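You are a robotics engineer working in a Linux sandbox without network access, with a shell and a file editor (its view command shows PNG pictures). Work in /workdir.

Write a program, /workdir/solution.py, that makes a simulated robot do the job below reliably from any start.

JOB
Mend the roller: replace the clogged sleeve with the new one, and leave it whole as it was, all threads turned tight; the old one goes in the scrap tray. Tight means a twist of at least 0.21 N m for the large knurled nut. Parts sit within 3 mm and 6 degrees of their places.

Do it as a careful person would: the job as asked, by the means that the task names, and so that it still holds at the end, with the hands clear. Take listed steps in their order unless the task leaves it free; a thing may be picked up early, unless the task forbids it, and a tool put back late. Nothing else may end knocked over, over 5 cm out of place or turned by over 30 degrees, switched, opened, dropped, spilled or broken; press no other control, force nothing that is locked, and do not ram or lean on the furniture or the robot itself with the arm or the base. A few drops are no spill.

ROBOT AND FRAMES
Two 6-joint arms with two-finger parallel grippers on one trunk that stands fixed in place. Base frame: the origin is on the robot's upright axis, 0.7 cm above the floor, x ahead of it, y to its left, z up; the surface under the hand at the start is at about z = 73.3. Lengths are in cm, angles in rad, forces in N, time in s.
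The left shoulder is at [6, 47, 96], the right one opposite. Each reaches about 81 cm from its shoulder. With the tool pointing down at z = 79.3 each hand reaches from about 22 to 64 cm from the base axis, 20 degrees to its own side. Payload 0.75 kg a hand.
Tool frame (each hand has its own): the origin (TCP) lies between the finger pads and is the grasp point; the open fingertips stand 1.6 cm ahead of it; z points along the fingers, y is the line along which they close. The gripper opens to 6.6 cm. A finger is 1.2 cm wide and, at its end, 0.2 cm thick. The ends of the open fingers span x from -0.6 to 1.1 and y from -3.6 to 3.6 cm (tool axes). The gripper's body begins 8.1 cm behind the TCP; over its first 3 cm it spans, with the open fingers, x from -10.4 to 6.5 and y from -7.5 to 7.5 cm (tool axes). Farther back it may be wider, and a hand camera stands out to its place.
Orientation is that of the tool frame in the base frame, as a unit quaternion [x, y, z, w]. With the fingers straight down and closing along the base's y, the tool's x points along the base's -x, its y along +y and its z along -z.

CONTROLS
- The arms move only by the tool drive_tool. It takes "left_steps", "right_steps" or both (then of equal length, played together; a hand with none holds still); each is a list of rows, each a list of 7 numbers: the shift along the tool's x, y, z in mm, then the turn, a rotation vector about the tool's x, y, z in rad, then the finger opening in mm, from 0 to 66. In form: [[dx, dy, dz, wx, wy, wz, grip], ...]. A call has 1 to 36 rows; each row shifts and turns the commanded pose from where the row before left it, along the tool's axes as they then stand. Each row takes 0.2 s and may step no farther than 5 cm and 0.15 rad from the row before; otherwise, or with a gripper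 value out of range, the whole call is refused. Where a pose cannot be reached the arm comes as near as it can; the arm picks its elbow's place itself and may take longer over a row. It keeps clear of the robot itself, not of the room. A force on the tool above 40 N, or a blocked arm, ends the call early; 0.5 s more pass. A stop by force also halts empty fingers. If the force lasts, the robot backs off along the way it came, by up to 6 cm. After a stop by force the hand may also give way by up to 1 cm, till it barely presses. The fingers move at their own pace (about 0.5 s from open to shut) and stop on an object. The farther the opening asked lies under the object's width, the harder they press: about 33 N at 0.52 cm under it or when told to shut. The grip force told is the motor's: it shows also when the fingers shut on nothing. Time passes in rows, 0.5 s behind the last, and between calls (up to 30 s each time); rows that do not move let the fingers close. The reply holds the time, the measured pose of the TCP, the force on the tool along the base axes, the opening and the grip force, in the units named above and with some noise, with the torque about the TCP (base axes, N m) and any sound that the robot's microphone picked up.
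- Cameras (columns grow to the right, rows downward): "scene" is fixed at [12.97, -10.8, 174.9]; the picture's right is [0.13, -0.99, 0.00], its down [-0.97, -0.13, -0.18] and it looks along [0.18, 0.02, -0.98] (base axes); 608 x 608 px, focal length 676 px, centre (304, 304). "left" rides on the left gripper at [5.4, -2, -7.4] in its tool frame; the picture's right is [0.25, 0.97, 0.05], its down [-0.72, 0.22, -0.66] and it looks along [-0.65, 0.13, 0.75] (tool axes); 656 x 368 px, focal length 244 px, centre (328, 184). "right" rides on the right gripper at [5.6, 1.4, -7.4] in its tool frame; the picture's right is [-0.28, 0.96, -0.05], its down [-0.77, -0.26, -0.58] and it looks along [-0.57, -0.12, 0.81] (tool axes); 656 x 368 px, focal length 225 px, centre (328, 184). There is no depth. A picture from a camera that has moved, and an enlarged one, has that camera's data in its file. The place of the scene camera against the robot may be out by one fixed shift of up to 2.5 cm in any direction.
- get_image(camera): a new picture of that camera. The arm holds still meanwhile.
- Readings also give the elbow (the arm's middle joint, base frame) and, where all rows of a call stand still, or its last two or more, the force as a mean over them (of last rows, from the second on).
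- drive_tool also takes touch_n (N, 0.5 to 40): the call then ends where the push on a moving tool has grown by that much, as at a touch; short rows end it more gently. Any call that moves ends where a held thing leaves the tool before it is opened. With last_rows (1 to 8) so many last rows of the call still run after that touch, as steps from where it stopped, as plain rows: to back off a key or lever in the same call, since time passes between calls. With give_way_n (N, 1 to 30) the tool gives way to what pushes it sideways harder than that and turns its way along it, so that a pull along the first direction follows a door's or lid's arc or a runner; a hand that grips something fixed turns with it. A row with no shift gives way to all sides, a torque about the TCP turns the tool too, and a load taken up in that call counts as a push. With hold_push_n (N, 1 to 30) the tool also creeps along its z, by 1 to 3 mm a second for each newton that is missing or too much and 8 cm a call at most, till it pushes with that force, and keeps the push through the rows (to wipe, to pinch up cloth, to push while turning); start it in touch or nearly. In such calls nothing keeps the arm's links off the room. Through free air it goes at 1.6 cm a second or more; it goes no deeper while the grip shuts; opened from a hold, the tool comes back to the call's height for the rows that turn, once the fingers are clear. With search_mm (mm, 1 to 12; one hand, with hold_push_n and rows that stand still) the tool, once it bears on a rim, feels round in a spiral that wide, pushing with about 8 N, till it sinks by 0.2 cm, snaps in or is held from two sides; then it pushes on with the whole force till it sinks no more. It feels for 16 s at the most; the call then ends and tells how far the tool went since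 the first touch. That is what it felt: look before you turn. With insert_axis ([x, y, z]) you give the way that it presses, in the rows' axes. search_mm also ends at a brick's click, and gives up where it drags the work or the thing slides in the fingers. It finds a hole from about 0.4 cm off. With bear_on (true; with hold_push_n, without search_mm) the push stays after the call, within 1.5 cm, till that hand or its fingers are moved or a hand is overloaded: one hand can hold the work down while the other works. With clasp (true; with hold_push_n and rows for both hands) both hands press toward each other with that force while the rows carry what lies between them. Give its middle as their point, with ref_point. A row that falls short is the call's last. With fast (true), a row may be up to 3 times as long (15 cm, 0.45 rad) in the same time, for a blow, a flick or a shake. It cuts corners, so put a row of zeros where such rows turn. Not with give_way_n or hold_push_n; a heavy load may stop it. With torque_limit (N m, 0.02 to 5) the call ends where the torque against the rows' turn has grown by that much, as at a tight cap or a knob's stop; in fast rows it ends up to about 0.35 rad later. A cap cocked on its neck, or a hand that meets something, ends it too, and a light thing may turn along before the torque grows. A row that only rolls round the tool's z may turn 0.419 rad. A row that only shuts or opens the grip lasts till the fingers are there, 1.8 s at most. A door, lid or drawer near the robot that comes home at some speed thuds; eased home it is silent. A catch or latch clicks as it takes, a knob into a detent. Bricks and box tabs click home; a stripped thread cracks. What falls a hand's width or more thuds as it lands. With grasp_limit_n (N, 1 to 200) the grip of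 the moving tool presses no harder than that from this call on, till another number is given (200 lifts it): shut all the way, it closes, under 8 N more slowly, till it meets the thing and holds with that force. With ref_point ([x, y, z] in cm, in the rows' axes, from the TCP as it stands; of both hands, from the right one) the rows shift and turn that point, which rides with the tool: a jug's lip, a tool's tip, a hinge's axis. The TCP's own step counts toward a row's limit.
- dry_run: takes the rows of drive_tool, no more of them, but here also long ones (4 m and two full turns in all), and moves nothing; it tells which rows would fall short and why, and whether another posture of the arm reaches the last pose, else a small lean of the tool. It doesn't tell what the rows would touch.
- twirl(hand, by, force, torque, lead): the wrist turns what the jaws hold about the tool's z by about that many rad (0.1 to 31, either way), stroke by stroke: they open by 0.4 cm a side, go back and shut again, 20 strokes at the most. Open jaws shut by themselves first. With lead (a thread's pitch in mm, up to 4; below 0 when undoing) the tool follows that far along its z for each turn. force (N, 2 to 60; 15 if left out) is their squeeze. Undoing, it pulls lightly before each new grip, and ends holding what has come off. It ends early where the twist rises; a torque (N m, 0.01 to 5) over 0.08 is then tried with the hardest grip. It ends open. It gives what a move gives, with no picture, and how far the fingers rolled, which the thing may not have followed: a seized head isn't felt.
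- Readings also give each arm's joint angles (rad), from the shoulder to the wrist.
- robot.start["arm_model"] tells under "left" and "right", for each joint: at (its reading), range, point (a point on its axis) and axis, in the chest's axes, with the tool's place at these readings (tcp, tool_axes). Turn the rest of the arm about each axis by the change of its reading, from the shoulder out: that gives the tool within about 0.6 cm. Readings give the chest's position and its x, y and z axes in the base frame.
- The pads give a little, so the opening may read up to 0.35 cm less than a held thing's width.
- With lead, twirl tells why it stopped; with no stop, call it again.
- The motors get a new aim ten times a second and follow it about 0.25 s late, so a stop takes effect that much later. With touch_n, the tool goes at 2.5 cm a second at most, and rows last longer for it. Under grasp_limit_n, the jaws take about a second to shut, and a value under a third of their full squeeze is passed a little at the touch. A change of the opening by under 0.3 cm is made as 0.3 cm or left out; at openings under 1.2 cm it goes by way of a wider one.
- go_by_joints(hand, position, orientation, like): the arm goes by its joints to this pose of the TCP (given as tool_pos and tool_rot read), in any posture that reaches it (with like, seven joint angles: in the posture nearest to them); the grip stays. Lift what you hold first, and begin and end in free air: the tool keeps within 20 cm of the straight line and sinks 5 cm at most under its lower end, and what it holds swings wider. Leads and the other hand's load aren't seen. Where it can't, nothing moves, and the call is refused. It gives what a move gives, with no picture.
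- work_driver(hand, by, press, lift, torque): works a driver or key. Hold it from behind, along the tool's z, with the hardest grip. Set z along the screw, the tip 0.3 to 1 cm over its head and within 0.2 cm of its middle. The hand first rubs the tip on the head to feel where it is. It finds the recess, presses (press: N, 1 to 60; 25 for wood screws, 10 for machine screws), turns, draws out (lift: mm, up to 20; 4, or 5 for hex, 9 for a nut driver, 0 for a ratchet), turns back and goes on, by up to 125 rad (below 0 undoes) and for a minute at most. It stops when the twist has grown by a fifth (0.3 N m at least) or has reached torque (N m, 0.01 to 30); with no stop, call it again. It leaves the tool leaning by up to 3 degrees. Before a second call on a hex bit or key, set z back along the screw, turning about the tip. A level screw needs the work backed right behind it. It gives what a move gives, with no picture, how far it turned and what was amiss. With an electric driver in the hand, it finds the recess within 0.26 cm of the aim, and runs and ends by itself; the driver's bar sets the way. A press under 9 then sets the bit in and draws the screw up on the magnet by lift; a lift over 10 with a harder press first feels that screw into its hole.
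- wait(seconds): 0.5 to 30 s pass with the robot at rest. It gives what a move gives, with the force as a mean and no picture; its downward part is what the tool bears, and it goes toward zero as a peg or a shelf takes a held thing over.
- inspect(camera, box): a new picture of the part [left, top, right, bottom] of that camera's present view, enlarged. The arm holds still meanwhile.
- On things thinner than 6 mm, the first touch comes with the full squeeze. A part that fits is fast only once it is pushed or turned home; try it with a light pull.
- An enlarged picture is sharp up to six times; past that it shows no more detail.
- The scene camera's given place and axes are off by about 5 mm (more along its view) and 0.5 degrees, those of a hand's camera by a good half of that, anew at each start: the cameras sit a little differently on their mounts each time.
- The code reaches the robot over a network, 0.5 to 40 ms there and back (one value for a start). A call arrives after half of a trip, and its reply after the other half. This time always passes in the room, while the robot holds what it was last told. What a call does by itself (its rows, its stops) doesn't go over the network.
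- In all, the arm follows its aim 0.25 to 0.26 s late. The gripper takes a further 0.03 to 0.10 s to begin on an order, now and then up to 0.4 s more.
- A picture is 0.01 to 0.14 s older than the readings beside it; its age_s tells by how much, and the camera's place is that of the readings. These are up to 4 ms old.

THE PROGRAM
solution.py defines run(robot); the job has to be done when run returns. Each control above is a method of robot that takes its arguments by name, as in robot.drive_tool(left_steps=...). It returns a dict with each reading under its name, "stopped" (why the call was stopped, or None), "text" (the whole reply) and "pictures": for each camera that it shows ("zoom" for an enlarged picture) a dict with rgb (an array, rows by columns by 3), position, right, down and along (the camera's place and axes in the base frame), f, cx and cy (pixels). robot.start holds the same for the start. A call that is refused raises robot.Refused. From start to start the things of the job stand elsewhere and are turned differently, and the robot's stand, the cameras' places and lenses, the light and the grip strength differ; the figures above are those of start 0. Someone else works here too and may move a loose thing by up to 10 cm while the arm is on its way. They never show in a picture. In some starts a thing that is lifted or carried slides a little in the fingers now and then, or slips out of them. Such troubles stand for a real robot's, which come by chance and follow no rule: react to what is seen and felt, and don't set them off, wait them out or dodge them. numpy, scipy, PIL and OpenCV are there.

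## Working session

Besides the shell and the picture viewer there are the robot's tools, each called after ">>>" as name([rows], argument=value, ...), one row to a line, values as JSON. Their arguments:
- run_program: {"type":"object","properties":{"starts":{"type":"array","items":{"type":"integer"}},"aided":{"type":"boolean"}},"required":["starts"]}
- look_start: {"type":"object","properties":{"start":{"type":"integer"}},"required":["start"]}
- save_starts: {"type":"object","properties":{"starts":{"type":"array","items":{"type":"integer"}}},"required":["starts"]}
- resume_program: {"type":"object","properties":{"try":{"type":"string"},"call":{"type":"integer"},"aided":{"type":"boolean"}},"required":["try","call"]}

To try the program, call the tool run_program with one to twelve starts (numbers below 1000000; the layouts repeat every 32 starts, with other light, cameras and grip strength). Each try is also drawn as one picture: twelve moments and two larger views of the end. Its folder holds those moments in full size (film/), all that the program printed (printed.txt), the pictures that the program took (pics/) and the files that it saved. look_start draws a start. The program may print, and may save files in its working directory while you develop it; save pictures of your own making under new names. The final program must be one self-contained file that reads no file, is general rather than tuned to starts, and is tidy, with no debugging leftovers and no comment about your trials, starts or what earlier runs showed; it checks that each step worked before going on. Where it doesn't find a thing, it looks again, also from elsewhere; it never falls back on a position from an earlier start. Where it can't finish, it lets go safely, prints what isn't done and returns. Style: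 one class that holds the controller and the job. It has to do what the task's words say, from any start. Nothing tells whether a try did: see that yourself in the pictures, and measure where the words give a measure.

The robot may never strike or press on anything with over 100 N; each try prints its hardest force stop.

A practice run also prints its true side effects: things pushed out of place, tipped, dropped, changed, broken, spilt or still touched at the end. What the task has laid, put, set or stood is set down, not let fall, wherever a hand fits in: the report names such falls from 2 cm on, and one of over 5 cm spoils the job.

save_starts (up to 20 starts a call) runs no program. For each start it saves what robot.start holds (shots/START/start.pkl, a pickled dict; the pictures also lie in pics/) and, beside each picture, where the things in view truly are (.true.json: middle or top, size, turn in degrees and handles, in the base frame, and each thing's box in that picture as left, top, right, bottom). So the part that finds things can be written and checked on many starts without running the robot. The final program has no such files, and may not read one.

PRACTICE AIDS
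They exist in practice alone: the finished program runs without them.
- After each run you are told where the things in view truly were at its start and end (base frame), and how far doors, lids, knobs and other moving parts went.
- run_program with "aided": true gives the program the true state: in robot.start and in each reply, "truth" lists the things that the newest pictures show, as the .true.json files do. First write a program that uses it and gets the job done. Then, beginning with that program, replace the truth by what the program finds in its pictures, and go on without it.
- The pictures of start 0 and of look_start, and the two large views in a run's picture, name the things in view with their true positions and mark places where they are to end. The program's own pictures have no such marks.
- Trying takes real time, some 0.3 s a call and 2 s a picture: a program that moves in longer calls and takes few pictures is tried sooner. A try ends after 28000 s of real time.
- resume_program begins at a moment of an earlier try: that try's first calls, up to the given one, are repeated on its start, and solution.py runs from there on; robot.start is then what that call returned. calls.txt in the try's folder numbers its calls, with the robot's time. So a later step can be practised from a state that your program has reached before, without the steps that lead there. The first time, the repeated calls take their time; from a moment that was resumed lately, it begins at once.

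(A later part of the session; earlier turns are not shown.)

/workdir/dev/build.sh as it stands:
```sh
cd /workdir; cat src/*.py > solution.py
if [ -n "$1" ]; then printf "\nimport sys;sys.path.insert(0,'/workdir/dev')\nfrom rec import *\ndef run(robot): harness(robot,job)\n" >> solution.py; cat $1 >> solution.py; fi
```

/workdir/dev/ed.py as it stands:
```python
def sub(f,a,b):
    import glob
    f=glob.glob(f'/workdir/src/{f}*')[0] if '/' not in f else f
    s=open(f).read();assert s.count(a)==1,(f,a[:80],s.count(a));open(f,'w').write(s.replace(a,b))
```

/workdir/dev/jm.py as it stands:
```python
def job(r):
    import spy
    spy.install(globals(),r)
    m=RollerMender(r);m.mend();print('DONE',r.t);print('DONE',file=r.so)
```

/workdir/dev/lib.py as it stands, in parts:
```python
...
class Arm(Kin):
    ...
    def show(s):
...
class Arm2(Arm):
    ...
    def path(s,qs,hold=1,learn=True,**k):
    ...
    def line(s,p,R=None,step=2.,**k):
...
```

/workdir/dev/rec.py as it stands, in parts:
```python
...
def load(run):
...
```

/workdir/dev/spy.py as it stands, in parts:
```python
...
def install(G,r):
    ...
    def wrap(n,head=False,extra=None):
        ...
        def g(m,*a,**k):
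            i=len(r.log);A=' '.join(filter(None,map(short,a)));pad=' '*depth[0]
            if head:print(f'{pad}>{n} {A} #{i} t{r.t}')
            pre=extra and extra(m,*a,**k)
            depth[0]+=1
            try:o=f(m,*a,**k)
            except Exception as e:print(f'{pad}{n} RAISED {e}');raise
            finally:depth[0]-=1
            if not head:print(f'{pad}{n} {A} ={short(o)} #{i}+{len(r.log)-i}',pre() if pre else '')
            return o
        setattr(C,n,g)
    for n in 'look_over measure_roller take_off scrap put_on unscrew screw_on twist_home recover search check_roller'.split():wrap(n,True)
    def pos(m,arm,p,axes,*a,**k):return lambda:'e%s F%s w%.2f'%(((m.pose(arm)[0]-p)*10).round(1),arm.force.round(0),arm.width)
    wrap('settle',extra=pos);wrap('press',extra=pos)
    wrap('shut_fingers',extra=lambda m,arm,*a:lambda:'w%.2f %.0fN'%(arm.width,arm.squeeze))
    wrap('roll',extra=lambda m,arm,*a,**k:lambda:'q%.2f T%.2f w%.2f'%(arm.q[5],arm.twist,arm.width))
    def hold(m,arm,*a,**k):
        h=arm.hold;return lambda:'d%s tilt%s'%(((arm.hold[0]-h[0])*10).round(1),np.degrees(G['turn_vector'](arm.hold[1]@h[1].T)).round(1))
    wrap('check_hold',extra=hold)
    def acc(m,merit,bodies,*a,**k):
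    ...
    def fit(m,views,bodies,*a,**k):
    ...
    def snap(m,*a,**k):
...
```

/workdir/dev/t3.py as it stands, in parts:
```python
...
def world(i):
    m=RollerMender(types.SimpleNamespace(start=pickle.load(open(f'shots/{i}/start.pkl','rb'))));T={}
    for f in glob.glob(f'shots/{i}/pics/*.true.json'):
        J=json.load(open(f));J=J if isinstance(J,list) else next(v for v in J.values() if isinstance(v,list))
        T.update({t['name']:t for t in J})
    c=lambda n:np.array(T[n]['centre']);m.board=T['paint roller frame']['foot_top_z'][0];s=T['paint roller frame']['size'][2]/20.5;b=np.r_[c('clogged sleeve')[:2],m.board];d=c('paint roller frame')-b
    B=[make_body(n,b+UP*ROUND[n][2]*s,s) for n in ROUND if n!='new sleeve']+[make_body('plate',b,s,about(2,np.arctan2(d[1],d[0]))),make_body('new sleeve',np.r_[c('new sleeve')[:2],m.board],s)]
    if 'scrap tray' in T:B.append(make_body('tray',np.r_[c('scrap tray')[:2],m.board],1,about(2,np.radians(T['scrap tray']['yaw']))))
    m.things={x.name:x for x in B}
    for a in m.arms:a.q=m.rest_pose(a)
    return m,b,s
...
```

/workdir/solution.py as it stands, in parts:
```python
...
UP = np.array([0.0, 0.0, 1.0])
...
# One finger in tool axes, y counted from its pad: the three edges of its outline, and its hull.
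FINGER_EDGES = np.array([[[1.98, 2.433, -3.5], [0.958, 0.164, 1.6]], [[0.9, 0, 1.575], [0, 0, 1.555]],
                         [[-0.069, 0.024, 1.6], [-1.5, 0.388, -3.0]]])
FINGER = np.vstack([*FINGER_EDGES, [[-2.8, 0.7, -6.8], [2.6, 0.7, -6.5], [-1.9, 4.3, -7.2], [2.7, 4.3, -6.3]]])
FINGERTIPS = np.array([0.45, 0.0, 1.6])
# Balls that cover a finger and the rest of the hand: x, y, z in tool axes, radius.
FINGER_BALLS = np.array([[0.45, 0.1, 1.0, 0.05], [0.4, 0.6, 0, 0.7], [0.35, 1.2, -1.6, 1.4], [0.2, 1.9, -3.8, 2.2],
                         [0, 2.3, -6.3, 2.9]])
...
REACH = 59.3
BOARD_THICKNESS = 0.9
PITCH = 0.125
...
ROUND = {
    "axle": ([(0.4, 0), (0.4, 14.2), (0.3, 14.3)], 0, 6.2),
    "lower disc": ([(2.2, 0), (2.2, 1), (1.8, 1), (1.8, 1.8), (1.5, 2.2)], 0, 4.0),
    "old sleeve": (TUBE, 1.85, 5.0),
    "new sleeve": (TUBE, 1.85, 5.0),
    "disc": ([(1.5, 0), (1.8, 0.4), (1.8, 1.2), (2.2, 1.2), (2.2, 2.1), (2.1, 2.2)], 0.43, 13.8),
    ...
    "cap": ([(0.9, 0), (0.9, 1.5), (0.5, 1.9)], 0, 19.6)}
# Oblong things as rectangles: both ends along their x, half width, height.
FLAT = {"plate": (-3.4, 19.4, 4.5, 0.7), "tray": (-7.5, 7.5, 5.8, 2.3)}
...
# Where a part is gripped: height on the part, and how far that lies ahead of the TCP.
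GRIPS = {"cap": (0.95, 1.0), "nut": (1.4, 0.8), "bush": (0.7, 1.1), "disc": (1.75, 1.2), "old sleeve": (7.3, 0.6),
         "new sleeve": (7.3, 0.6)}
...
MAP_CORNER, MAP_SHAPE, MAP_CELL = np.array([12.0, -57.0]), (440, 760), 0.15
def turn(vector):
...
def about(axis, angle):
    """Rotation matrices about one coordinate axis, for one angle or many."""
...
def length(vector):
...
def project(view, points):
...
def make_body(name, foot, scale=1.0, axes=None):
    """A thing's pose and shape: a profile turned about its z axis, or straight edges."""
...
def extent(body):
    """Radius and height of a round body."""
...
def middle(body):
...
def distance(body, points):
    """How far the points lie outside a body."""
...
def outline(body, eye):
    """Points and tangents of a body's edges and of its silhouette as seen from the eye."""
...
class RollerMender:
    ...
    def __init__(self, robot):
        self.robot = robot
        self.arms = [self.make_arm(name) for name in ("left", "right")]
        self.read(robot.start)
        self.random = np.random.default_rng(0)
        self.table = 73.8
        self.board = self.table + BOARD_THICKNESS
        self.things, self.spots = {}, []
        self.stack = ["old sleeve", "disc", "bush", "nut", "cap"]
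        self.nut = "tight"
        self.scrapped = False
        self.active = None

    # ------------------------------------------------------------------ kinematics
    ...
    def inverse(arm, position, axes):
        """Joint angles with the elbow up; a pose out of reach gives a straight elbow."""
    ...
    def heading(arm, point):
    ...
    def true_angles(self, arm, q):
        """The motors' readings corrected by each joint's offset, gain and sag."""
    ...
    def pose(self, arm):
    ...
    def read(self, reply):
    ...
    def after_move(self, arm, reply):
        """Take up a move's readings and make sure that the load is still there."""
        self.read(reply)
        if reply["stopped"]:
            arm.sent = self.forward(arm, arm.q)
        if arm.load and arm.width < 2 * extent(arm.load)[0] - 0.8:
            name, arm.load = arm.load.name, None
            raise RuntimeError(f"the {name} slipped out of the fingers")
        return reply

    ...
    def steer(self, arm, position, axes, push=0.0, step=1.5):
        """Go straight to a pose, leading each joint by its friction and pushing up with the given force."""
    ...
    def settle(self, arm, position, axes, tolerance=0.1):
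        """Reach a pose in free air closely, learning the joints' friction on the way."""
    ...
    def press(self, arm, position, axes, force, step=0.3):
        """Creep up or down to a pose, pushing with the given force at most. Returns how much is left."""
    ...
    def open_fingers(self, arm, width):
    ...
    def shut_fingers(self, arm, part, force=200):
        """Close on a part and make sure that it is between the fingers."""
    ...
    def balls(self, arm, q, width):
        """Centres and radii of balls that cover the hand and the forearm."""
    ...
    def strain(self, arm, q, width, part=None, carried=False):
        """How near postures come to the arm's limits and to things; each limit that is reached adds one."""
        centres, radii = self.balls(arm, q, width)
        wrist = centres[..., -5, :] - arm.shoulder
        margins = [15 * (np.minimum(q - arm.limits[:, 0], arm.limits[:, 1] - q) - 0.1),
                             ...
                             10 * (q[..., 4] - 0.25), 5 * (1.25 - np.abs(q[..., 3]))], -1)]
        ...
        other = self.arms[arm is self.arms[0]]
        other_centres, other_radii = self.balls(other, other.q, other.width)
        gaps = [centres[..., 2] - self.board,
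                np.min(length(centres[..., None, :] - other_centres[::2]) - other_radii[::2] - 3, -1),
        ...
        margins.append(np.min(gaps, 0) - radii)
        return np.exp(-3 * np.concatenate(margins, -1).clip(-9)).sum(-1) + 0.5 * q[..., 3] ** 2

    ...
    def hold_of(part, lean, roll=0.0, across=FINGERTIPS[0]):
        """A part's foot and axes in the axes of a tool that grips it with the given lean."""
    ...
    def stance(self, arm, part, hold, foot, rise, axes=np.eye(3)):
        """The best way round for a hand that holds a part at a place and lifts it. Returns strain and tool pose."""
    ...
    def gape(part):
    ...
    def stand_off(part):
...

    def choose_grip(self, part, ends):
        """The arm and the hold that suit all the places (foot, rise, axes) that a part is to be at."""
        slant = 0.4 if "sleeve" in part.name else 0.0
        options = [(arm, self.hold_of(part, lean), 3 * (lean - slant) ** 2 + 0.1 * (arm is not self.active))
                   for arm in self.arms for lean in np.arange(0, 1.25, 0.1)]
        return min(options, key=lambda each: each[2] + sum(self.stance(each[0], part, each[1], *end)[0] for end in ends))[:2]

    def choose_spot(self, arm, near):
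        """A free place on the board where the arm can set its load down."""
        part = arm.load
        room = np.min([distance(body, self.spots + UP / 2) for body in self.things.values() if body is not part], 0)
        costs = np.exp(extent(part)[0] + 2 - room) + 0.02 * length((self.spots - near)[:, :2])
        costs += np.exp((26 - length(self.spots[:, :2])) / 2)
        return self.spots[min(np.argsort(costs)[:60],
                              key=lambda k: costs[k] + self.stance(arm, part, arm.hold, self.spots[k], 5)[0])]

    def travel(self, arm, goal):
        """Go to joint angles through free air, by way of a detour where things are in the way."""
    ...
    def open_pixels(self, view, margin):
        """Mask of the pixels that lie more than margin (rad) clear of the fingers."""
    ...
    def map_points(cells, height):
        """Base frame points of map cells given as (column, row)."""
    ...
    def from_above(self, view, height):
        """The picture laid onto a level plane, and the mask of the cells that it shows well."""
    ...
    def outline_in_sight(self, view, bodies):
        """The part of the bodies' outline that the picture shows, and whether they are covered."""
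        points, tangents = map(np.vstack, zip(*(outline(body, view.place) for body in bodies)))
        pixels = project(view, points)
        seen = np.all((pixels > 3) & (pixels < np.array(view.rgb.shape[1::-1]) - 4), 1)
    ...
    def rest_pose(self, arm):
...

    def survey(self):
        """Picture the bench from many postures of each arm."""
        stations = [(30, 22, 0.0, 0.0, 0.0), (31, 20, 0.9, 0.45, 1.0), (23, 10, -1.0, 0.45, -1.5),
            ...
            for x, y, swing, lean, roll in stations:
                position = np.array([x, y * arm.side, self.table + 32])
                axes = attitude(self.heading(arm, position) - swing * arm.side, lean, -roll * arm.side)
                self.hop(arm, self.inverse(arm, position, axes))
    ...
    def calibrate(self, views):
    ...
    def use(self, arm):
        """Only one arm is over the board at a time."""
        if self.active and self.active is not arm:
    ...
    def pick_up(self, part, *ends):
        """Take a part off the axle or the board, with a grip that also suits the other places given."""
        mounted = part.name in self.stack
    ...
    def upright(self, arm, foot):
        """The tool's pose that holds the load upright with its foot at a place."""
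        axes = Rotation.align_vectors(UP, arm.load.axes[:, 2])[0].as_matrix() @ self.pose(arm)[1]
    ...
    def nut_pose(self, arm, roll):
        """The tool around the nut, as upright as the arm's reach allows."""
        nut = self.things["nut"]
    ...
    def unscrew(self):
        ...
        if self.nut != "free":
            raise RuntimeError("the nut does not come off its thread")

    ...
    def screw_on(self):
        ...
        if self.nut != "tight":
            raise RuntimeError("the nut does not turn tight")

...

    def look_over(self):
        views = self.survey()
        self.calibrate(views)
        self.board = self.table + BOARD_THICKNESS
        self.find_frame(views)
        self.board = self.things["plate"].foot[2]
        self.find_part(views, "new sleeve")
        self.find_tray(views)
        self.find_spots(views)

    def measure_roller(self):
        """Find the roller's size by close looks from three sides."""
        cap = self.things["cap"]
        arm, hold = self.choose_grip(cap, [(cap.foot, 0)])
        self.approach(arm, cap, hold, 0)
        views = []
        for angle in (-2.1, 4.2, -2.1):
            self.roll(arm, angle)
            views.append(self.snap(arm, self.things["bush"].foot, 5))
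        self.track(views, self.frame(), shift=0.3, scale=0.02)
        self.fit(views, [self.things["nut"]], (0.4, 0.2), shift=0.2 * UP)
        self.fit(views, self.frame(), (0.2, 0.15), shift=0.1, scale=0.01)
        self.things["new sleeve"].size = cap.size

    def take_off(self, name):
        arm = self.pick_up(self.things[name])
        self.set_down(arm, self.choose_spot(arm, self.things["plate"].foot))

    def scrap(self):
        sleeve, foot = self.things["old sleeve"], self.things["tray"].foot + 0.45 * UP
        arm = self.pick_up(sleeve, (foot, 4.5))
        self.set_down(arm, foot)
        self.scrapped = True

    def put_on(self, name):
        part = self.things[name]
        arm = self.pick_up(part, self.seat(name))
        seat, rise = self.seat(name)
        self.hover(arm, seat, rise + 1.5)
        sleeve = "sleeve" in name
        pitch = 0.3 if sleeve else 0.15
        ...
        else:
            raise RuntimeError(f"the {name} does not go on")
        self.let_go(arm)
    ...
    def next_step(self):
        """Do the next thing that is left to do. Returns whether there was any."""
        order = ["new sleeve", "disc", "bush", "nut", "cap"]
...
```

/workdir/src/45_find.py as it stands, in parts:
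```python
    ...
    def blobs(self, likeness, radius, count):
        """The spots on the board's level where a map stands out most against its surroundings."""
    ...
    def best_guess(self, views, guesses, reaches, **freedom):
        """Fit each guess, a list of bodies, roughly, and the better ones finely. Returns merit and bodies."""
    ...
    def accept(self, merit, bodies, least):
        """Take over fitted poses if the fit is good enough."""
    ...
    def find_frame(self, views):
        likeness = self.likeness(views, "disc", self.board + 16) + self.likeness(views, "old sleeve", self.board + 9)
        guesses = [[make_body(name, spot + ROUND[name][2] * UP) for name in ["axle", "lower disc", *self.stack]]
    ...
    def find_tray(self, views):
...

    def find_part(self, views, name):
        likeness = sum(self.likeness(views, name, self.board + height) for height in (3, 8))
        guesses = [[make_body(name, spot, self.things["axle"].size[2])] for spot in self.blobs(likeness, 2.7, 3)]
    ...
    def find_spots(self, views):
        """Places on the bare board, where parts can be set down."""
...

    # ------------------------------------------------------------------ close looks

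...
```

```bash
cd /workdir && cp -r src dev/src_026 && python - <<'E'
import sys;sys.path.insert(0,'dev')
from ed import sub
sub('00','''[[[1.98, 2.433, -3.5], [0.958, 0.164, 1.6]], [[0.9, 0, 1.575], [0, 0, 1.555]],
                         [[-0.069, 0.024, 1.6], [-1.5, 0.388, -3.0]]]''','''[[[1.883, 2.433, -3.5], [0.861, 0.164, 1.6]], [[0.803, 0, 1.575], [-0.097, 0, 1.555]],
                         [[-0.166, 0.024, 1.6], [-1.597, 0.388, -3.0]]]''')
sub('00','FINGERTIPS = np.array([0.45,','FINGERTIPS = np.array([0.35,')
sub('00','[[0.45, 0.1, 1.0, 0.05], [0.4, 0.6, 0, 0.7], [0.35, 1.2, -1.6, 1.4], [0.2,','[[0.35, 0.1, 1.0, 0.05], [0.3, 0.6, 0, 0.7], [0.25, 1.2, -1.6, 1.4], [0.1,')
sub('00','"cap": (0.95, 1.0), "nut": (1.4, 0.8), "bush": (0.7, 1.1), "disc": (1.75, 1.2)','"cap": (0.95, 0.9), "nut": (1.4, 0.6), "bush": (0.7, 1.1), "disc": (1.8, 1.2)')
sub('00','# Oblong things','ORDER = ["new sleeve", "disc", "bush", "nut", "cap"]\n# Oblong things')
sub('10','''        self.things, self.spots = {}, []
        self.stack = ["old sleeve", "disc", "bush", "nut", "cap"]
        self.nut = "tight"
        self.scrapped = False
        self.active = None
''','''        self.things, self.spots, self.overview, self.sounds = {}, [], [], []
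        self.stack = ["old sleeve", *ORDER[1:]]  # what is on the axle
        self.fitted = []  # what has been put back and felt to be home
        self.doubtful = []  # things whose place has to be checked
        self.nut = "on its thread"
        self.active = self.part = None
''')
sub('20','''        self.read(reply)
        if reply["stopped"]:''','''        self.read(reply)
        self.sounds += [line for line in reply["text"].splitlines() if line.startswith("heard")]
        if reply["stopped"]:''')
sub('25','''        other_centres, other_radii = self.balls(other, other.q, other.width)
''','''        other_centres, other_radii = self.balls(other, self.rest_pose(other), other.width)
''')
sub('25','+ 0.5 * q[..., 3] ** 2','+ 0.5 * q[..., 3] ** 2 + 0.1 * q[..., 5] ** 2')
sub('25','''    def choose_grip(self, part, ends):
        """The arm and the hold that suit all the places (foot, rise, axes) that a part is to be at."""
        slant = 0.4 if "sleeve" in part.name else 0.0
        options = [(arm, self.hold_of(part, lean), 3 * (lean - slant) ** 2 + 0.1 * (arm is not self.active))
                   for arm in self.arms for lean in np.arange(0, 1.25, 0.1)]
        return min(options, key=lambda each: each[2] + sum(self.stance(each[0], part, each[1], *end)[0] for end in ends))[:2]
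''','''    def choose_grip(self, part, ends):
        """Strain, arm and hold that best suit all the places (foot, rise, axes) that a part is to be at."""
        if part.axes[2, 2] > 0.9:
            grips = product(np.arange(0, 1.25, 0.1), [0])
        elif part.axes[2, 2] > -0.7:
            grips = product(np.arange(0.3, 1.65, 0.1), [0, np.pi])
        else:
            grips = [(np.pi - 0.75, np.pi)]
        slant = 0.4 if "sleeve" in part.name else 0.0
        options = []
        for (lean, roll), arm in product(grips, self.arms):
            hold = self.hold_of(part, lean, roll)
            strain = sum(self.stance(arm, part, hold, *end)[0] for end in ends)
            options.append((strain + 3 * (lean - slant) ** 2 + 0.1 * (arm is not self.active), strain, arm, hold))
        return min(options, key=lambda each: each[0])[1:]
''')
sub('35','''        """The part of the bodies' outline that the picture shows, and whether they are covered."""
        points, tangents = map(np.vstack, zip(*(outline(body, view.place) for body in bodies)))
''','''        """The part of the bodies' outline that the picture shows; of a group, the round ones count."""
        bodies = [body for body in bodies if body.profile is not None] or bodies
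        points, tangents = map(np.vstack, zip(*(outline(body, view.place) for body in bodies)))
''')
sub('40','''    def survey(self):
        """Picture the bench from many postures of each arm."""''','''    def survey(self, scatter):
        """Picture the bench from many postures of each arm, which are shifted by up to scatter."""''')
sub('40','''self.table + 32])
''','''self.table + 32]) + scatter * self.random.uniform([-1, -1, 0], 1)
''')
s=open('src/45_find.py').read()
s=s[:s.index('    # ------------------------------------------------------------------ close looks')]
s+='''    def look_over(self):
        """Calibrate the arms and find the things of the job."""
        self.use(None)
        self.things = {}
        self.overview = views = self.survey(4.0 if self.overview else 0.0)
        self.calibrate(views)
        self.board = self.table + BOARD_THICKNESS
        if not (self.find_frame(views) and self.find_sleeve(views) and self.find_tray(views)):
            raise RuntimeError("the roller, the new sleeve and the tray are not all in sight")
        self.board = self.things["plate"].foot[2]
        self.find_spots(views)
        if not len(self.spots):
            raise RuntimeError("there is no free place on the board")

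    # ------------------------------------------------------------------ close looks

    def frame(self):
        return [self.things[name] for name in ["axle", "lower disc", "plate", *self.stack]]

    def seat(self, name):
        """Where a part's foot belongs, and how far it rises to be clear of the axle."""
        axle = self.things["axle"]
        height = (ROUND[name][2] - ROUND["axle"][2]) * axle.size[2]
        return axle.foot + height * UP, extent(axle)[1] - height + 1.2

    def track(self, views, bodies, least=0.18, **freedom):
        """Fit bodies that are about where they were thought to be."""
        tries = [[copy(body) for body in bodies] for _ in range(3)]
        merits = [self.fit(views, each, (reach, 0.3, 0.2), **freedom) for each, reach in zip(tries, (1.4, 0.8, 0.4))]
        return self.accept(max(merits), tries[np.argmax(merits)], least)

    def observe(self, arm, part):
        """Look closely at a part or at the frame that it sits on."""
        radius, height = extent(part)
        view = self.snap(arm, part.foot + 0.8 * height * part.axes[:, 2], radius + 3)
        if part.name in self.stack and part.name != "nut":
            found = self.track([view], self.frame(), 0.13, shift=0.4)
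        else:
            found = self.track([view], [part], shift=0.4, spin=0.1 * (abs(part.axes[2, 2]) < 0.9))
        if not found:
            raise RuntimeError(f"the {part.name} is not where it was")
        if part.name in self.stack:
            for body in self.frame():
                body.foot = np.r_[part.foot[:2], body.foot[2]]

    def check_hold(self, arm):
        """See how the load sits in the fingers."""
        part = arm.load
        view = self.snap(arm, middle(part), length(extent(part)) + 1.5)
        position, axes = view.tool
        if not self.track([view], [part], 0.15, shift=(0.3, 0.02, 0.5), spin=(0, 0.08, 0), axes=axes):
            raise RuntimeError(f"the {part.name} sits askew in the fingers")
        arm.hold = (part.foot - position) @ axes, axes.T @ part.axes

    # ------------------------------------------------------------------ looking again

    def revisit(self, view, *zoom):
        """Take a new picture from where an earlier one was taken."""
        self.use(view.arm)
        self.travel(view.arm, self.true_angles(view.arm, view.q))
        return self.snap(view.arm, *zoom)

    def in_turn(self, views):
        return sorted(views, key=lambda view: (view.arm is not self.active, view.arm.name))

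    def look_at(self, name, point, radius):
        """Enlarged pictures of a place, from the three overview postures that have it in plainest sight."""
        ring = point + 0.6 * radius * about(2, np.arange(8) * np.pi / 4)[..., 0]
        others = [body for body in self.things.values() if body.name != name and distance(body, point) > 0.5]

        def hindrance(view):
            pixels = project(view, ring[None]).clip(-9, 9999).astype(np.float32)
            shown = cv2.remap(self.open_pixels(view, 0.04), pixels, None, cv2.INTER_NEAREST)[0] > 0
            for body in others:
                shown &= distance(body, np.linspace(ring, view.place, 30)).min(0) > 0
            return length(point - view.place) / 60 - shown.mean()

        return [self.revisit(view, point, radius) for view in self.in_turn(sorted(self.overview, key=hindrance)[:3])]

    def changes(self, earlier, views):
        """Map of how much the bench differs from what earlier pictures from the same postures show."""
        total, count = np.zeros(MAP_SHAPE, np.float32), np.full(MAP_SHAPE, 1.0, np.float32)
        for pair in zip(earlier, views):
            (before, shown), (after, still_shown) = (self.from_above(view, self.board + 0.5) for view in pair)
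            change = length(cv2.GaussianBlur(np.log((after + 12.0) / (before + 12.0)), (0, 0), 2))
            total += shown * still_shown * np.tanh(2 * change)
            count += shown * still_shown
        return total / count

    def resting_poses(self, part, spot):
        """A part standing, upside down and lying in all directions at a spot."""
        radius, height = extent(part)
        alike_ends = part.profile[0, 0] == part.profile[-1, 0]
        poses = [(0.0, 0.0), (np.pi * (not alike_ends), 0.0)]
        poses += product([np.pi / 2], np.arange(0, 3.1 if alike_ends else 6.2, 0.39))
        poses += product([1.0] if part.name in ("disc", "nut") else [], np.arange(0, 6.2, 0.52))
        for tilt, yaw in poses:
            axes = about(2, yaw) @ about(1, tilt)
            centre = spot + max(radius * np.sin(tilt), height / 2 * abs(np.cos(tilt))) * UP
            yield make_body(part.name, centre - height / 2 * axes[:, 2], part.size[2], axes)

    def recognise(self, part, spot):
        """See whether a part rests near a spot, and how."""
        radius, height = extent(part)
        views = self.look_at(part.name, spot + height / 3 * UP, radius + 2 + height / 3)
        guesses = [[body] for body in self.resting_poses(part, spot)]
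        merit, (body,) = self.best_guess(views, guesses, (0.8 + height / 5, 0.6, 0.4), shift=(0.8, 0.8, 0.4), spin=0.1)
        if body.axes[2, 2] > 0.9:
            body.axes = np.eye(3)
        return self.accept(merit, [body], 0.17)

    def is_in_place(self, name):
        """See whether a thing is where it is thought to be."""
        body = self.things[name]
        if name == "tray":
            views = self.look_at(name, body.foot + UP, 10)
            return self.accept(*self.best_guess(views, [[copy(body)]], (1.2, 0.7), shift=(0.5, 0.5, 0.1)), 0.15)
        if name == "axle":
            views = self.look_at(name, body.foot + (10 if self.stack else 3) * UP, 9)
            guesses = [[copy(each) for each in self.frame()]]
            return self.accept(*self.best_guess(views, guesses, (1.2, 0.6, 0.4), shift=(0.5, 0.5, 0.1)), 0.12)
        return self.recognise(body, np.r_[middle(body)[:2], self.board])

    def is_on_axle(self, name):
        """See whether a part has slid down the axle."""
        part = self.things[name]
        seat, axle = self.seat(name)[0], self.things["axle"]
        if name == "old sleeve" and self.stack or distance(axle, middle(part)) > 12:
            return False
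        guess = make_body(name, seat, part.size[2])
        views = self.look_at(name, middle(guess), 3 + extent(part)[1] / 2)
        return self.accept(*self.best_guess(views, [[guess]], (1.0, 0.6, 0.4), shift=(0.1, 0.1, 0.3)), 0.17)

    def search(self, name):
        """Go over the whole bench again for a thing."""
        earlier = self.in_turn(self.overview)
        views = [self.revisit(view) for view in earlier]
        if name in ("axle", "tray"):
            return self.find_tray(views) if name == "tray" else self.find_frame(views)
        part, changes = self.things[name], self.changes(earlier, views)
        points = self.map_points(np.dstack(np.indices(MAP_SHAPE, float)[::-1]), self.board + 1)
        for body in self.things.values():
            if body.profile is not None and body.name not in self.doubtful:
                changes[distance(body, points) < 0.7] = 0
        return any(self.recognise(part, spot) for spot in self.blobs(changes, length(extent(part)) / 3 + 0.5, 6))

    def locate(self, name):
        """Make sure of a thing's place."""
        if name in GRIPS and self.is_on_axle(name):
            self.stack.append(name)
        elif not self.is_in_place(name) and not self.search(name):
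            raise RuntimeError(f"the {name} is nowhere in sight")
        self.doubtful.remove(name)

'''
s=s.replace('''    def find_part(self, views, name):
''','''    def find_sleeve(self, views):
        name = "new sleeve"
''')
open('src/45_find.py','w').write(s)
E
cat > src/60_job.py <<'E'
    # ------------------------------------------------------------------ handling parts

    def use(self, arm):
        """Only one arm is over the board at a time."""
        if self.active and self.active is not arm:
            self.travel(self.active, self.rest_pose(self.active))
        self.active = arm

    def approach(self, arm, part, hold, rise):
        """Bring the open fingers in front of a part and look at it. Returns the tool's axes in the part's."""
        self.part = part
        self.use(arm)
        self.open_fingers(arm, 6.6)
        _, position, axes = self.stance(arm, part, hold, part.foot, rise, part.axes)
        self.travel(arm, self.inverse(arm, position - self.stand_off(part) * axes[:, 2], axes))
        axes = part.axes.T @ axes
        self.observe(arm, part)
        return axes

    def grip(self, arm, part, hold, rise):
        """Close in on a part and take hold of it. Returns the tool's pose."""
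        relative = self.approach(arm, part, hold, rise)
        axes = part.axes @ relative
        self.settle(arm, part.foot - axes @ hold[0] - (self.stand_off(part) - 2) * axes[:, 2], axes, 0.15)
        self.observe(arm, part)
        axes = part.axes @ relative
        position = part.foot - axes @ hold[0]
        arm.opening = 10 * self.gape(part)
        for height in (0.6, 0.3, 0.25, 0.2):
            self.settle(arm, position + height * UP, axes)
            if self.press(arm, position, axes, 5) > (-0.12 if part.name == "disc" else -0.4):
                break
        self.shut_fingers(arm, part)
        arm.load, arm.hold = part, ((part.foot - self.pose(arm)[0]) @ axes * [1, 0, 1], hold[1])
        return position, axes

    def draw_off(self, arm, position, axes, rise):
        """Pull the held part off the axle. Where the frame comes along with the cap, a quick tug parts them."""
        name = arm.load.name
        left = self.press(arm, position + 1.2 * UP, axes, 30 if name == "cap" else 15)
        if name == "cap" and arm.force[2] < -14:
            self.steer(arm, position, axes, 10, step=0.1)
            self.steer(arm, position + 0.3 * UP, axes, 32)
            left = self.press(arm, position + 1.2 * UP, axes, 5)
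        if left > 0.4 or arm.force[2] < -14:
            self.steer(arm, position, axes, step=0.1)
            if name == "nut":
                self.nut = "on its thread"
            raise RuntimeError(f"the {name} does not come off")
        self.stack.pop()
        if self.press(arm, position + rise * UP, axes, 12.5, step=0.3 + rise / 12) > 0.7:
            raise RuntimeError(f"the {name} catches on the axle")

    def pick_up(self, part, *ends):
        """Take a part off the axle or the board, with a grip that also suits the other places given."""
        rise = self.seat(part.name)[1] if part.name in self.stack else 4.0
        strain, arm, hold = self.choose_grip(part, [(part.foot, rise, part.axes), *ends])
        if strain > 60:
            raise RuntimeError(f"no hand can get at the {part.name}")
        position, axes = self.grip(arm, part, hold, rise)
        if part.name in self.stack:
            self.draw_off(arm, position, axes, rise)
        else:
            self.steer(arm, position + rise * UP, axes, step=0.7)
        self.check_hold(arm)
        return arm

    def hover(self, arm, foot, rise):
        """Carry the load upright to a height over a place."""
        _, position, axes = self.stance(arm, arm.load, arm.hold, foot, rise)
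        self.travel(arm, self.inverse(arm, position + rise * UP, axes))

    def upright(self, arm, foot):
        """The tool's pose that holds the load upright with its foot at a place."""
        axes = Rotation.align_vectors(UP, arm.load.axes[:, 2])[0].as_matrix() @ self.pose(arm)[1]
        return foot - axes @ arm.hold[0], axes

    def back_off(self, arm, part):
        """Open the fingers and draw them away from a part."""
        self.open_fingers(arm, max(self.gape(part), arm.width + 0.8))
        position, axes = self.pose(arm)
        self.steer(arm, position - self.stand_off(part) * axes[:, 2], axes, step=0.7)
        self.open_fingers(arm, 6.6)

    def lower(self, arm, foot, leeway):
        """Lower the load till it stands, within leeway of the expected height, and let go of it."""
        part = arm.load
        position, axes = self.upright(arm, foot)
        self.settle(arm, position + leeway * UP, axes, 0.2)
        if not 0.3 < self.press(arm, position - (leeway + 0.3) * UP, axes, 7.5) < 2 * leeway:
            self.spots = self.spots[length(self.spots - foot) > 2.5]
            raise RuntimeError(f"there is no level place under the {part.name}")
        self.back_off(arm, part)
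        part.axes = np.eye(3)

    def set_down(self, arm, foot):
        part = arm.load
        self.hover(arm, foot, 4.5)
        self.check_hold(arm)
        self.lower(arm, foot, 1.6)
        self.observe(arm, part)

    def feel_down(self, arm, seat, rise):
        """Lower the load along the axle. Where it catches, try again where the hole most likely is."""
        name = arm.load.name
        play, step = (0.25, 0.8) if "sleeve" in name else (0.11, 0.4)
        holes = 1.3 * play * self.random.normal(size=(500, 3)) * [1, 1, 0]
        odds, offset, left = np.ones(len(holes)), np.zeros(3), rise - 1.2
        position, axes = self.upright(arm, seat)
        for _ in range(7):
            self.settle(arm, position + offset + (left + 0.5) * UP, axes, 0.06)
            left = self.press(arm, position + offset - 0.5 * UP, axes, 7.5, step) - 0.5
            if name != "nut" and 0.3 < left < rise - 2:
                left = self.press(arm, position + offset - 0.5 * UP, axes, 15) - 0.5
            if left < {"nut": 1.6, "cap": 0.5}.get(name, 0.8):
                return True
            odds[length((self.pose(arm)[0] - position - holes)[:, :2]) < play] *= 0.1
            offset = holes[np.argmax(odds @ (length(holes[:, None] - holes) < play))]
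            self.press(arm, position + (left + 0.5) * UP, axes, 12.5)
        self.press(arm, position + rise * UP, axes, 12.5, 0.3 + rise / 12)
        return False

    def comes_up(self, arm):
        """Try with a light pull whether the gripped part is loose."""
        position, axes = self.pose(arm)
        left = self.press(arm, position + 0.6 * UP, axes, 5)
        self.steer(arm, position, axes)
        return left < 0.2

    def push_home(self, arm):
        """Press the cap on, harder and harder, till it snaps."""
        position, axes = self.pose(arm)
        for force in np.arange(7.5, 33, 2.5):
            if any("snap" in sound for sound in self.sounds):
                return
            self.steer(arm, position - 0.2 * UP, axes, -force)
        if self.comes_up(arm):
            raise RuntimeError("the cap does not snap on")

    # ------------------------------------------------------------------ the nut

    def nut_pose(self, arm, roll):
        """The tool around the nut, as upright as the arm's reach allows."""
        nut = self.things["nut"]
        for lean in np.arange(0, 0.25, 0.01):
            hold = self.hold_of(nut, lean, roll, 0.0)
            axes = about(2, self.heading(arm, nut.foot)) @ hold[1].T
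            position = nut.foot - axes @ hold[0]
            if length(position - arm.tool * axes[:, 2] - arm.shoulder) < REACH:
                break
        return position, axes

    def nut_gap(self):
        return self.things["nut"].foot[2] - self.seat("nut")[0][2]

    def roll(self, arm, angle, **options):
        """Turn the tool about its own axis. Returns the twist against that turn."""
        position, axes = arm.sent
        angles = np.linspace(0, angle, 2 + int(abs(angle) / 0.145))[1:]
        self.play(arm, [(position, axes @ spin) for spin in about(2, angles)], **options)
        return -np.sign(angle) * arm.twist

    def reach_nut(self):
        nut = self.things["nut"]
        arm = min(self.arms, key=lambda each: length(nut.foot - each.shoulder))
        self.approach(arm, nut, self.hold_of(nut, 0.3), 0)
        self.settle(arm, *self.nut_pose(arm, 0), 0.3)
        return arm, nut

    def wind_back(self, arm, roll):
        """Turn the open fingers to where a stroke begins and centre them on the nut."""
        nut = self.things["nut"]
        self.open_fingers(arm, self.gape(nut))
        self.roll(arm, roll - arm.q[5])
        self.observe(arm, nut)
        self.settle(arm, *self.nut_pose(arm, self.true_angles(arm, arm.q)[5]), 0.06)

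    def leave_nut(self, arm):
        nut = self.things["nut"]
        self.open_fingers(arm, self.gape(nut))
        self.roll(arm, -arm.q[5])
        _, position, axes = self.stance(arm, nut, self.hold_of(nut, 0.3), nut.foot, 0)
        self.steer(arm, position - self.stand_off(nut) * axes[:, 2], axes)

    def unscrew(self):
        """Turn the nut off its thread, with the hardest grip till it is seen to rise."""
        arm, nut = self.reach_nut()
        gaps = []
        for _ in range(16):
            self.wind_back(arm, 2.6)
            gaps.append(self.nut_gap())
            self.shut_fingers(arm, nut, 12 if gaps[-1] > gaps[0] + 0.06 else 200)
            self.roll(arm, -5.2)
            nut.foot = nut.foot + PITCH * 5.2 / (2 * np.pi) * UP
            if self.nut_gap() > 0.45:
                self.shut_fingers(arm, nut)
                if self.comes_up(arm):
                    self.nut = "free"
                    return self.leave_nut(arm)
        raise RuntimeError("the nut does not come off its thread")

    def twist_home(self, arm, idle):
        """Make one stroke in small steps and stop where the nut is tight. Returns whether it is."""
        twist, firm = 0.1, 0
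        while arm.q[5] < 2.6:
            before = arm.q[5]
            twist = self.roll(arm, np.clip(0.8 * (0.35 - twist), 0.05, 0.22)) - idle
            firm += twist > 0.27
            if twist > 0.35 or firm > 3:
                return True
            if arm.q[5] - before < 0.005:
                break
        return False

    def screw_on(self):
        """Run the nut down with a light grip, and turn it tight with the hardest."""
        arm, nut = self.reach_nut()
        self.nut = "on its thread"
        idle = np.median([self.roll(arm, 0.1) for _ in range(7)])
        for _ in range(20):
            self.wind_back(arm, -2.6)
            if self.nut_gap() > 0.35:
                self.shut_fingers(arm, nut, 12)
                self.roll(arm, 5.2, torque_limit=0.1)
                continue
            self.shut_fingers(arm, nut)
            if self.twist_home(arm, idle):
                self.nut = "tight"
                return self.leave_nut(arm)
        raise RuntimeError("the nut does not turn tight")

    # ------------------------------------------------------------------ the job

    def measure_roller(self):
        """Find the roller's size by close looks from three sides."""
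        cap = self.things["cap"]
        _, arm, hold = self.choose_grip(cap, [(cap.foot, 0)])
        self.approach(arm, cap, hold, 0)
        views = []
        for angle in (-2.1, 2.1, 0.0):
            self.roll(arm, angle - arm.q[5])
            views.append(self.snap(arm, self.things["bush"].foot, 5))
        if not self.track(views, self.frame(), 0.1, shift=0.3, scale=0.02):
            raise RuntimeError("the roller is not where it was")
        self.fit(views, [self.things["nut"]], (0.4, 0.2), shift=0.2 * UP)
        self.fit(views, self.frame(), (0.2, 0.15), shift=0.1, scale=0.01)
        self.things["new sleeve"].size = cap.size
        self.measured = True

    def park(self, name):
        arm = self.pick_up(self.things[name])
        self.set_down(arm, self.choose_spot(arm))

    def is_scrapped(self):
        tray = self.things["tray"]
        place = (middle(self.things["old sleeve"]) - tray.foot) @ tray.axes
        return np.all(np.abs(place) < [5.5, 4.0, 6.8])

    def scrap(self):
        foot = self.things["tray"].foot + 0.45 * UP
        self.set_down(self.pick_up(self.things["old sleeve"], (foot, 4.5)), foot)
        self.doubtful.append("tray")

    def put_on(self, name):
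        part = self.things[name]
        arm = self.pick_up(part, self.seat(name))
        seat, rise = self.seat(name)
        self.hover(arm, seat, rise + 1.5)
        self.check_hold(arm)
        self.sounds = []
        for _ in range(3):
            self.settle(arm, *self.upright(arm, seat + (rise + 0.3) * UP), 0.3)
            if self.stack:
                self.track([self.snap(arm, seat + 2 * UP, 4.5)], self.frame(), 0.13, shift=(0.3, 0.3, 0.1))
            self.check_hold(arm)
            seat, rise = self.seat(name)
            if self.feel_down(arm, seat, rise):
                break
        else:
            raise RuntimeError(f"the {name} does not go on")
        if name == "cap":
            self.push_home(arm)
        self.back_off(arm, part)
        part.foot, part.axes = np.r_[seat[:2], (part.foot if name == "nut" else seat)[2]], np.eye(3)
        self.stack.append(name)
        self.observe(arm, part)
        self.fitted.append(name)

    def next_step(self):
        """Do the next thing that is left to do. Returns whether there was any."""
        if not len(self.spots):
            self.look_over()
        elif self.doubtful:
            self.locate(self.doubtful[0])
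        elif not self.measured:
            self.measure_roller()
        elif self.stack[-1:] == ["nut"] and not self.fitted and self.nut != "free":
            self.unscrew()
        elif "old sleeve" in self.stack[:-1]:
            self.park(self.stack[-1])
        elif not self.is_scrapped():
            self.scrap()
        elif "nut" in self.fitted and self.nut != "tight":
            self.screw_on()
        elif self.fitted != ORDER:
            self.put_on(ORDER[len(self.fitted)])
        else:
            self.use(None)
            return False
        return True

    def free_hand(self):
        """After trouble: set down what is held, draw back, and note what has to be looked at again."""
        arm, part = self.active, self.part
        if part is None:
            return
        if arm.load and part.name not in self.stack:
            position, axes = self.pose(arm)
            seat, rise = self.seat(part.name)
            on_axle = length((part.foot - seat)[:2]) < 2.5
            self.press(arm, position + max((seat[2] + rise - part.foot[2]) * on_axle, 2) * UP, axes, 12.5, 1.0)
            spot = self.choose_spot(arm)
            self.hover(arm, spot, 4.5)
            self.lower(arm, spot, 3.0)
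        else:
            self.back_off(arm, part)
        self.part = None
        if self.stack[-1:] == [part.name] and part.name not in self.fitted:
            self.stack.pop()
        self.doubtful = ["axle", "tray"] + [part.name] * (part.name not in self.stack)

    def mend(self):
        for _ in range(4):
            try:
                self.free_hand()
                while self.next_step():
                    self.part = None
                return
            except (RuntimeError, self.robot.Refused) as trouble:
                print(f"Trouble: {trouble}.")
        raise RuntimeError("gave up")
E
python - <<'E'
import sys;sys.path.insert(0,'/workdir/dev')
from ed import sub
sub('10','        self.active = self.part = None\n','        self.measured = False\n        self.active = self.part = None\n')
sub('25','def choose_spot(self, arm, near):','def choose_spot(self, arm):')
sub('25','(self.spots - near)','(self.spots - self.things["axle"].foot)')
sub('/workdir/dev/spy.py',"'look_over measure_roller take_off scrap put_on unscrew screw_on twist_home recover search check_roller'","'look_over measure_roller park scrap put_on unscrew screw_on twist_home free_hand locate search recognise is_on_axle tip_over push_home'")
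sub('/workdir/dev/spy.py',"print(f'{pad}{n} RAISED {e}');raise","print(f'{pad}{n} RAISED {e}');r.so.write(f'{n}: {e} #{len(r.log)-1}\\n'*(depth[0]==1));raise")
E
sh dev/build.sh dev/jm.py; python -c "
import ast;ast.parse(open('/workdir/solution.py').read())"; cat dev/t3.py | head -30
```

```text
exec(open('dev/off.py').read())
import json
def world(i):
    m=RollerMender(types.SimpleNamespace(start=pickle.load(open(f'shots/{i}/start.pkl','rb'))));T={}
    for f in glob.glob(f'shots/{i}/pics/*.true.json'):
        J=json.load(open(f));J=J if isinstance(J,list) else next(v for v in J.values() if isinstance(v,list))
        T.update({t['name']:t for t in J})
    c=lambda n:np.array(T[n]['centre']);m.board=T['paint roller frame']['foot_top_z'][0];s=T['paint roller frame']['size'][2]/20.5;b=np.r_[c('clogged sleeve')[:2],m.board];d=c('paint roller frame')-b
    B=[make_body(n,b+UP*ROUND[n][2]*s,s) for n in ROUND if n!='new sleeve']+[make_body('plate',b,s,about(2,np.arctan2(d[1],d[0]))),make_body('new sleeve',np.r_[c('new sleeve')[:2],m.board],s)]
    if 'scrap tray' in T:B.append(make_body('tray',np.r_[c('scrap tray')[:2],m.board],1,about(2,np.radians(T['scrap tray']['yaw']))))
    m.things={x.name:x for x in B}
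    for a in m.arms:a.q=m.rest_pose(a)
    return m,b,s
if __name__=='__main__':
  for i in map(int,sys.argv[1:]):
    m,b,s=world(i);tip=b[2]+20.5*s;o='%2d'%i
    for n in('cap','nut','bush','disc','old sleeve','new sleeve'):
        p=m.things[n];seat=b+UP*ROUND[n][2]*s;E=[(seat,tip+1.5-seat[2])]
        if n=='old sleeve' and 'tray' in m.things:E.append((m.things['tray'].foot+.45*UP,4))
        if n=='new sleeve':E.append((p.foot,4))
        R=min((sum(m.stance(a,p,m.hold_of(p,l,r),*e)[0] for e in E)+l*l*(1 if 'sl' in n else 4)+r/3,a.name[0],l,r) for a in m.arms for l in np.arange(0,1.35,.1) for r in(0,np.pi))
        o+=' | %s %.1f %s %.1f %d'%(n[:4],*R);del m.things[n]
    print(o,flush=True)
```

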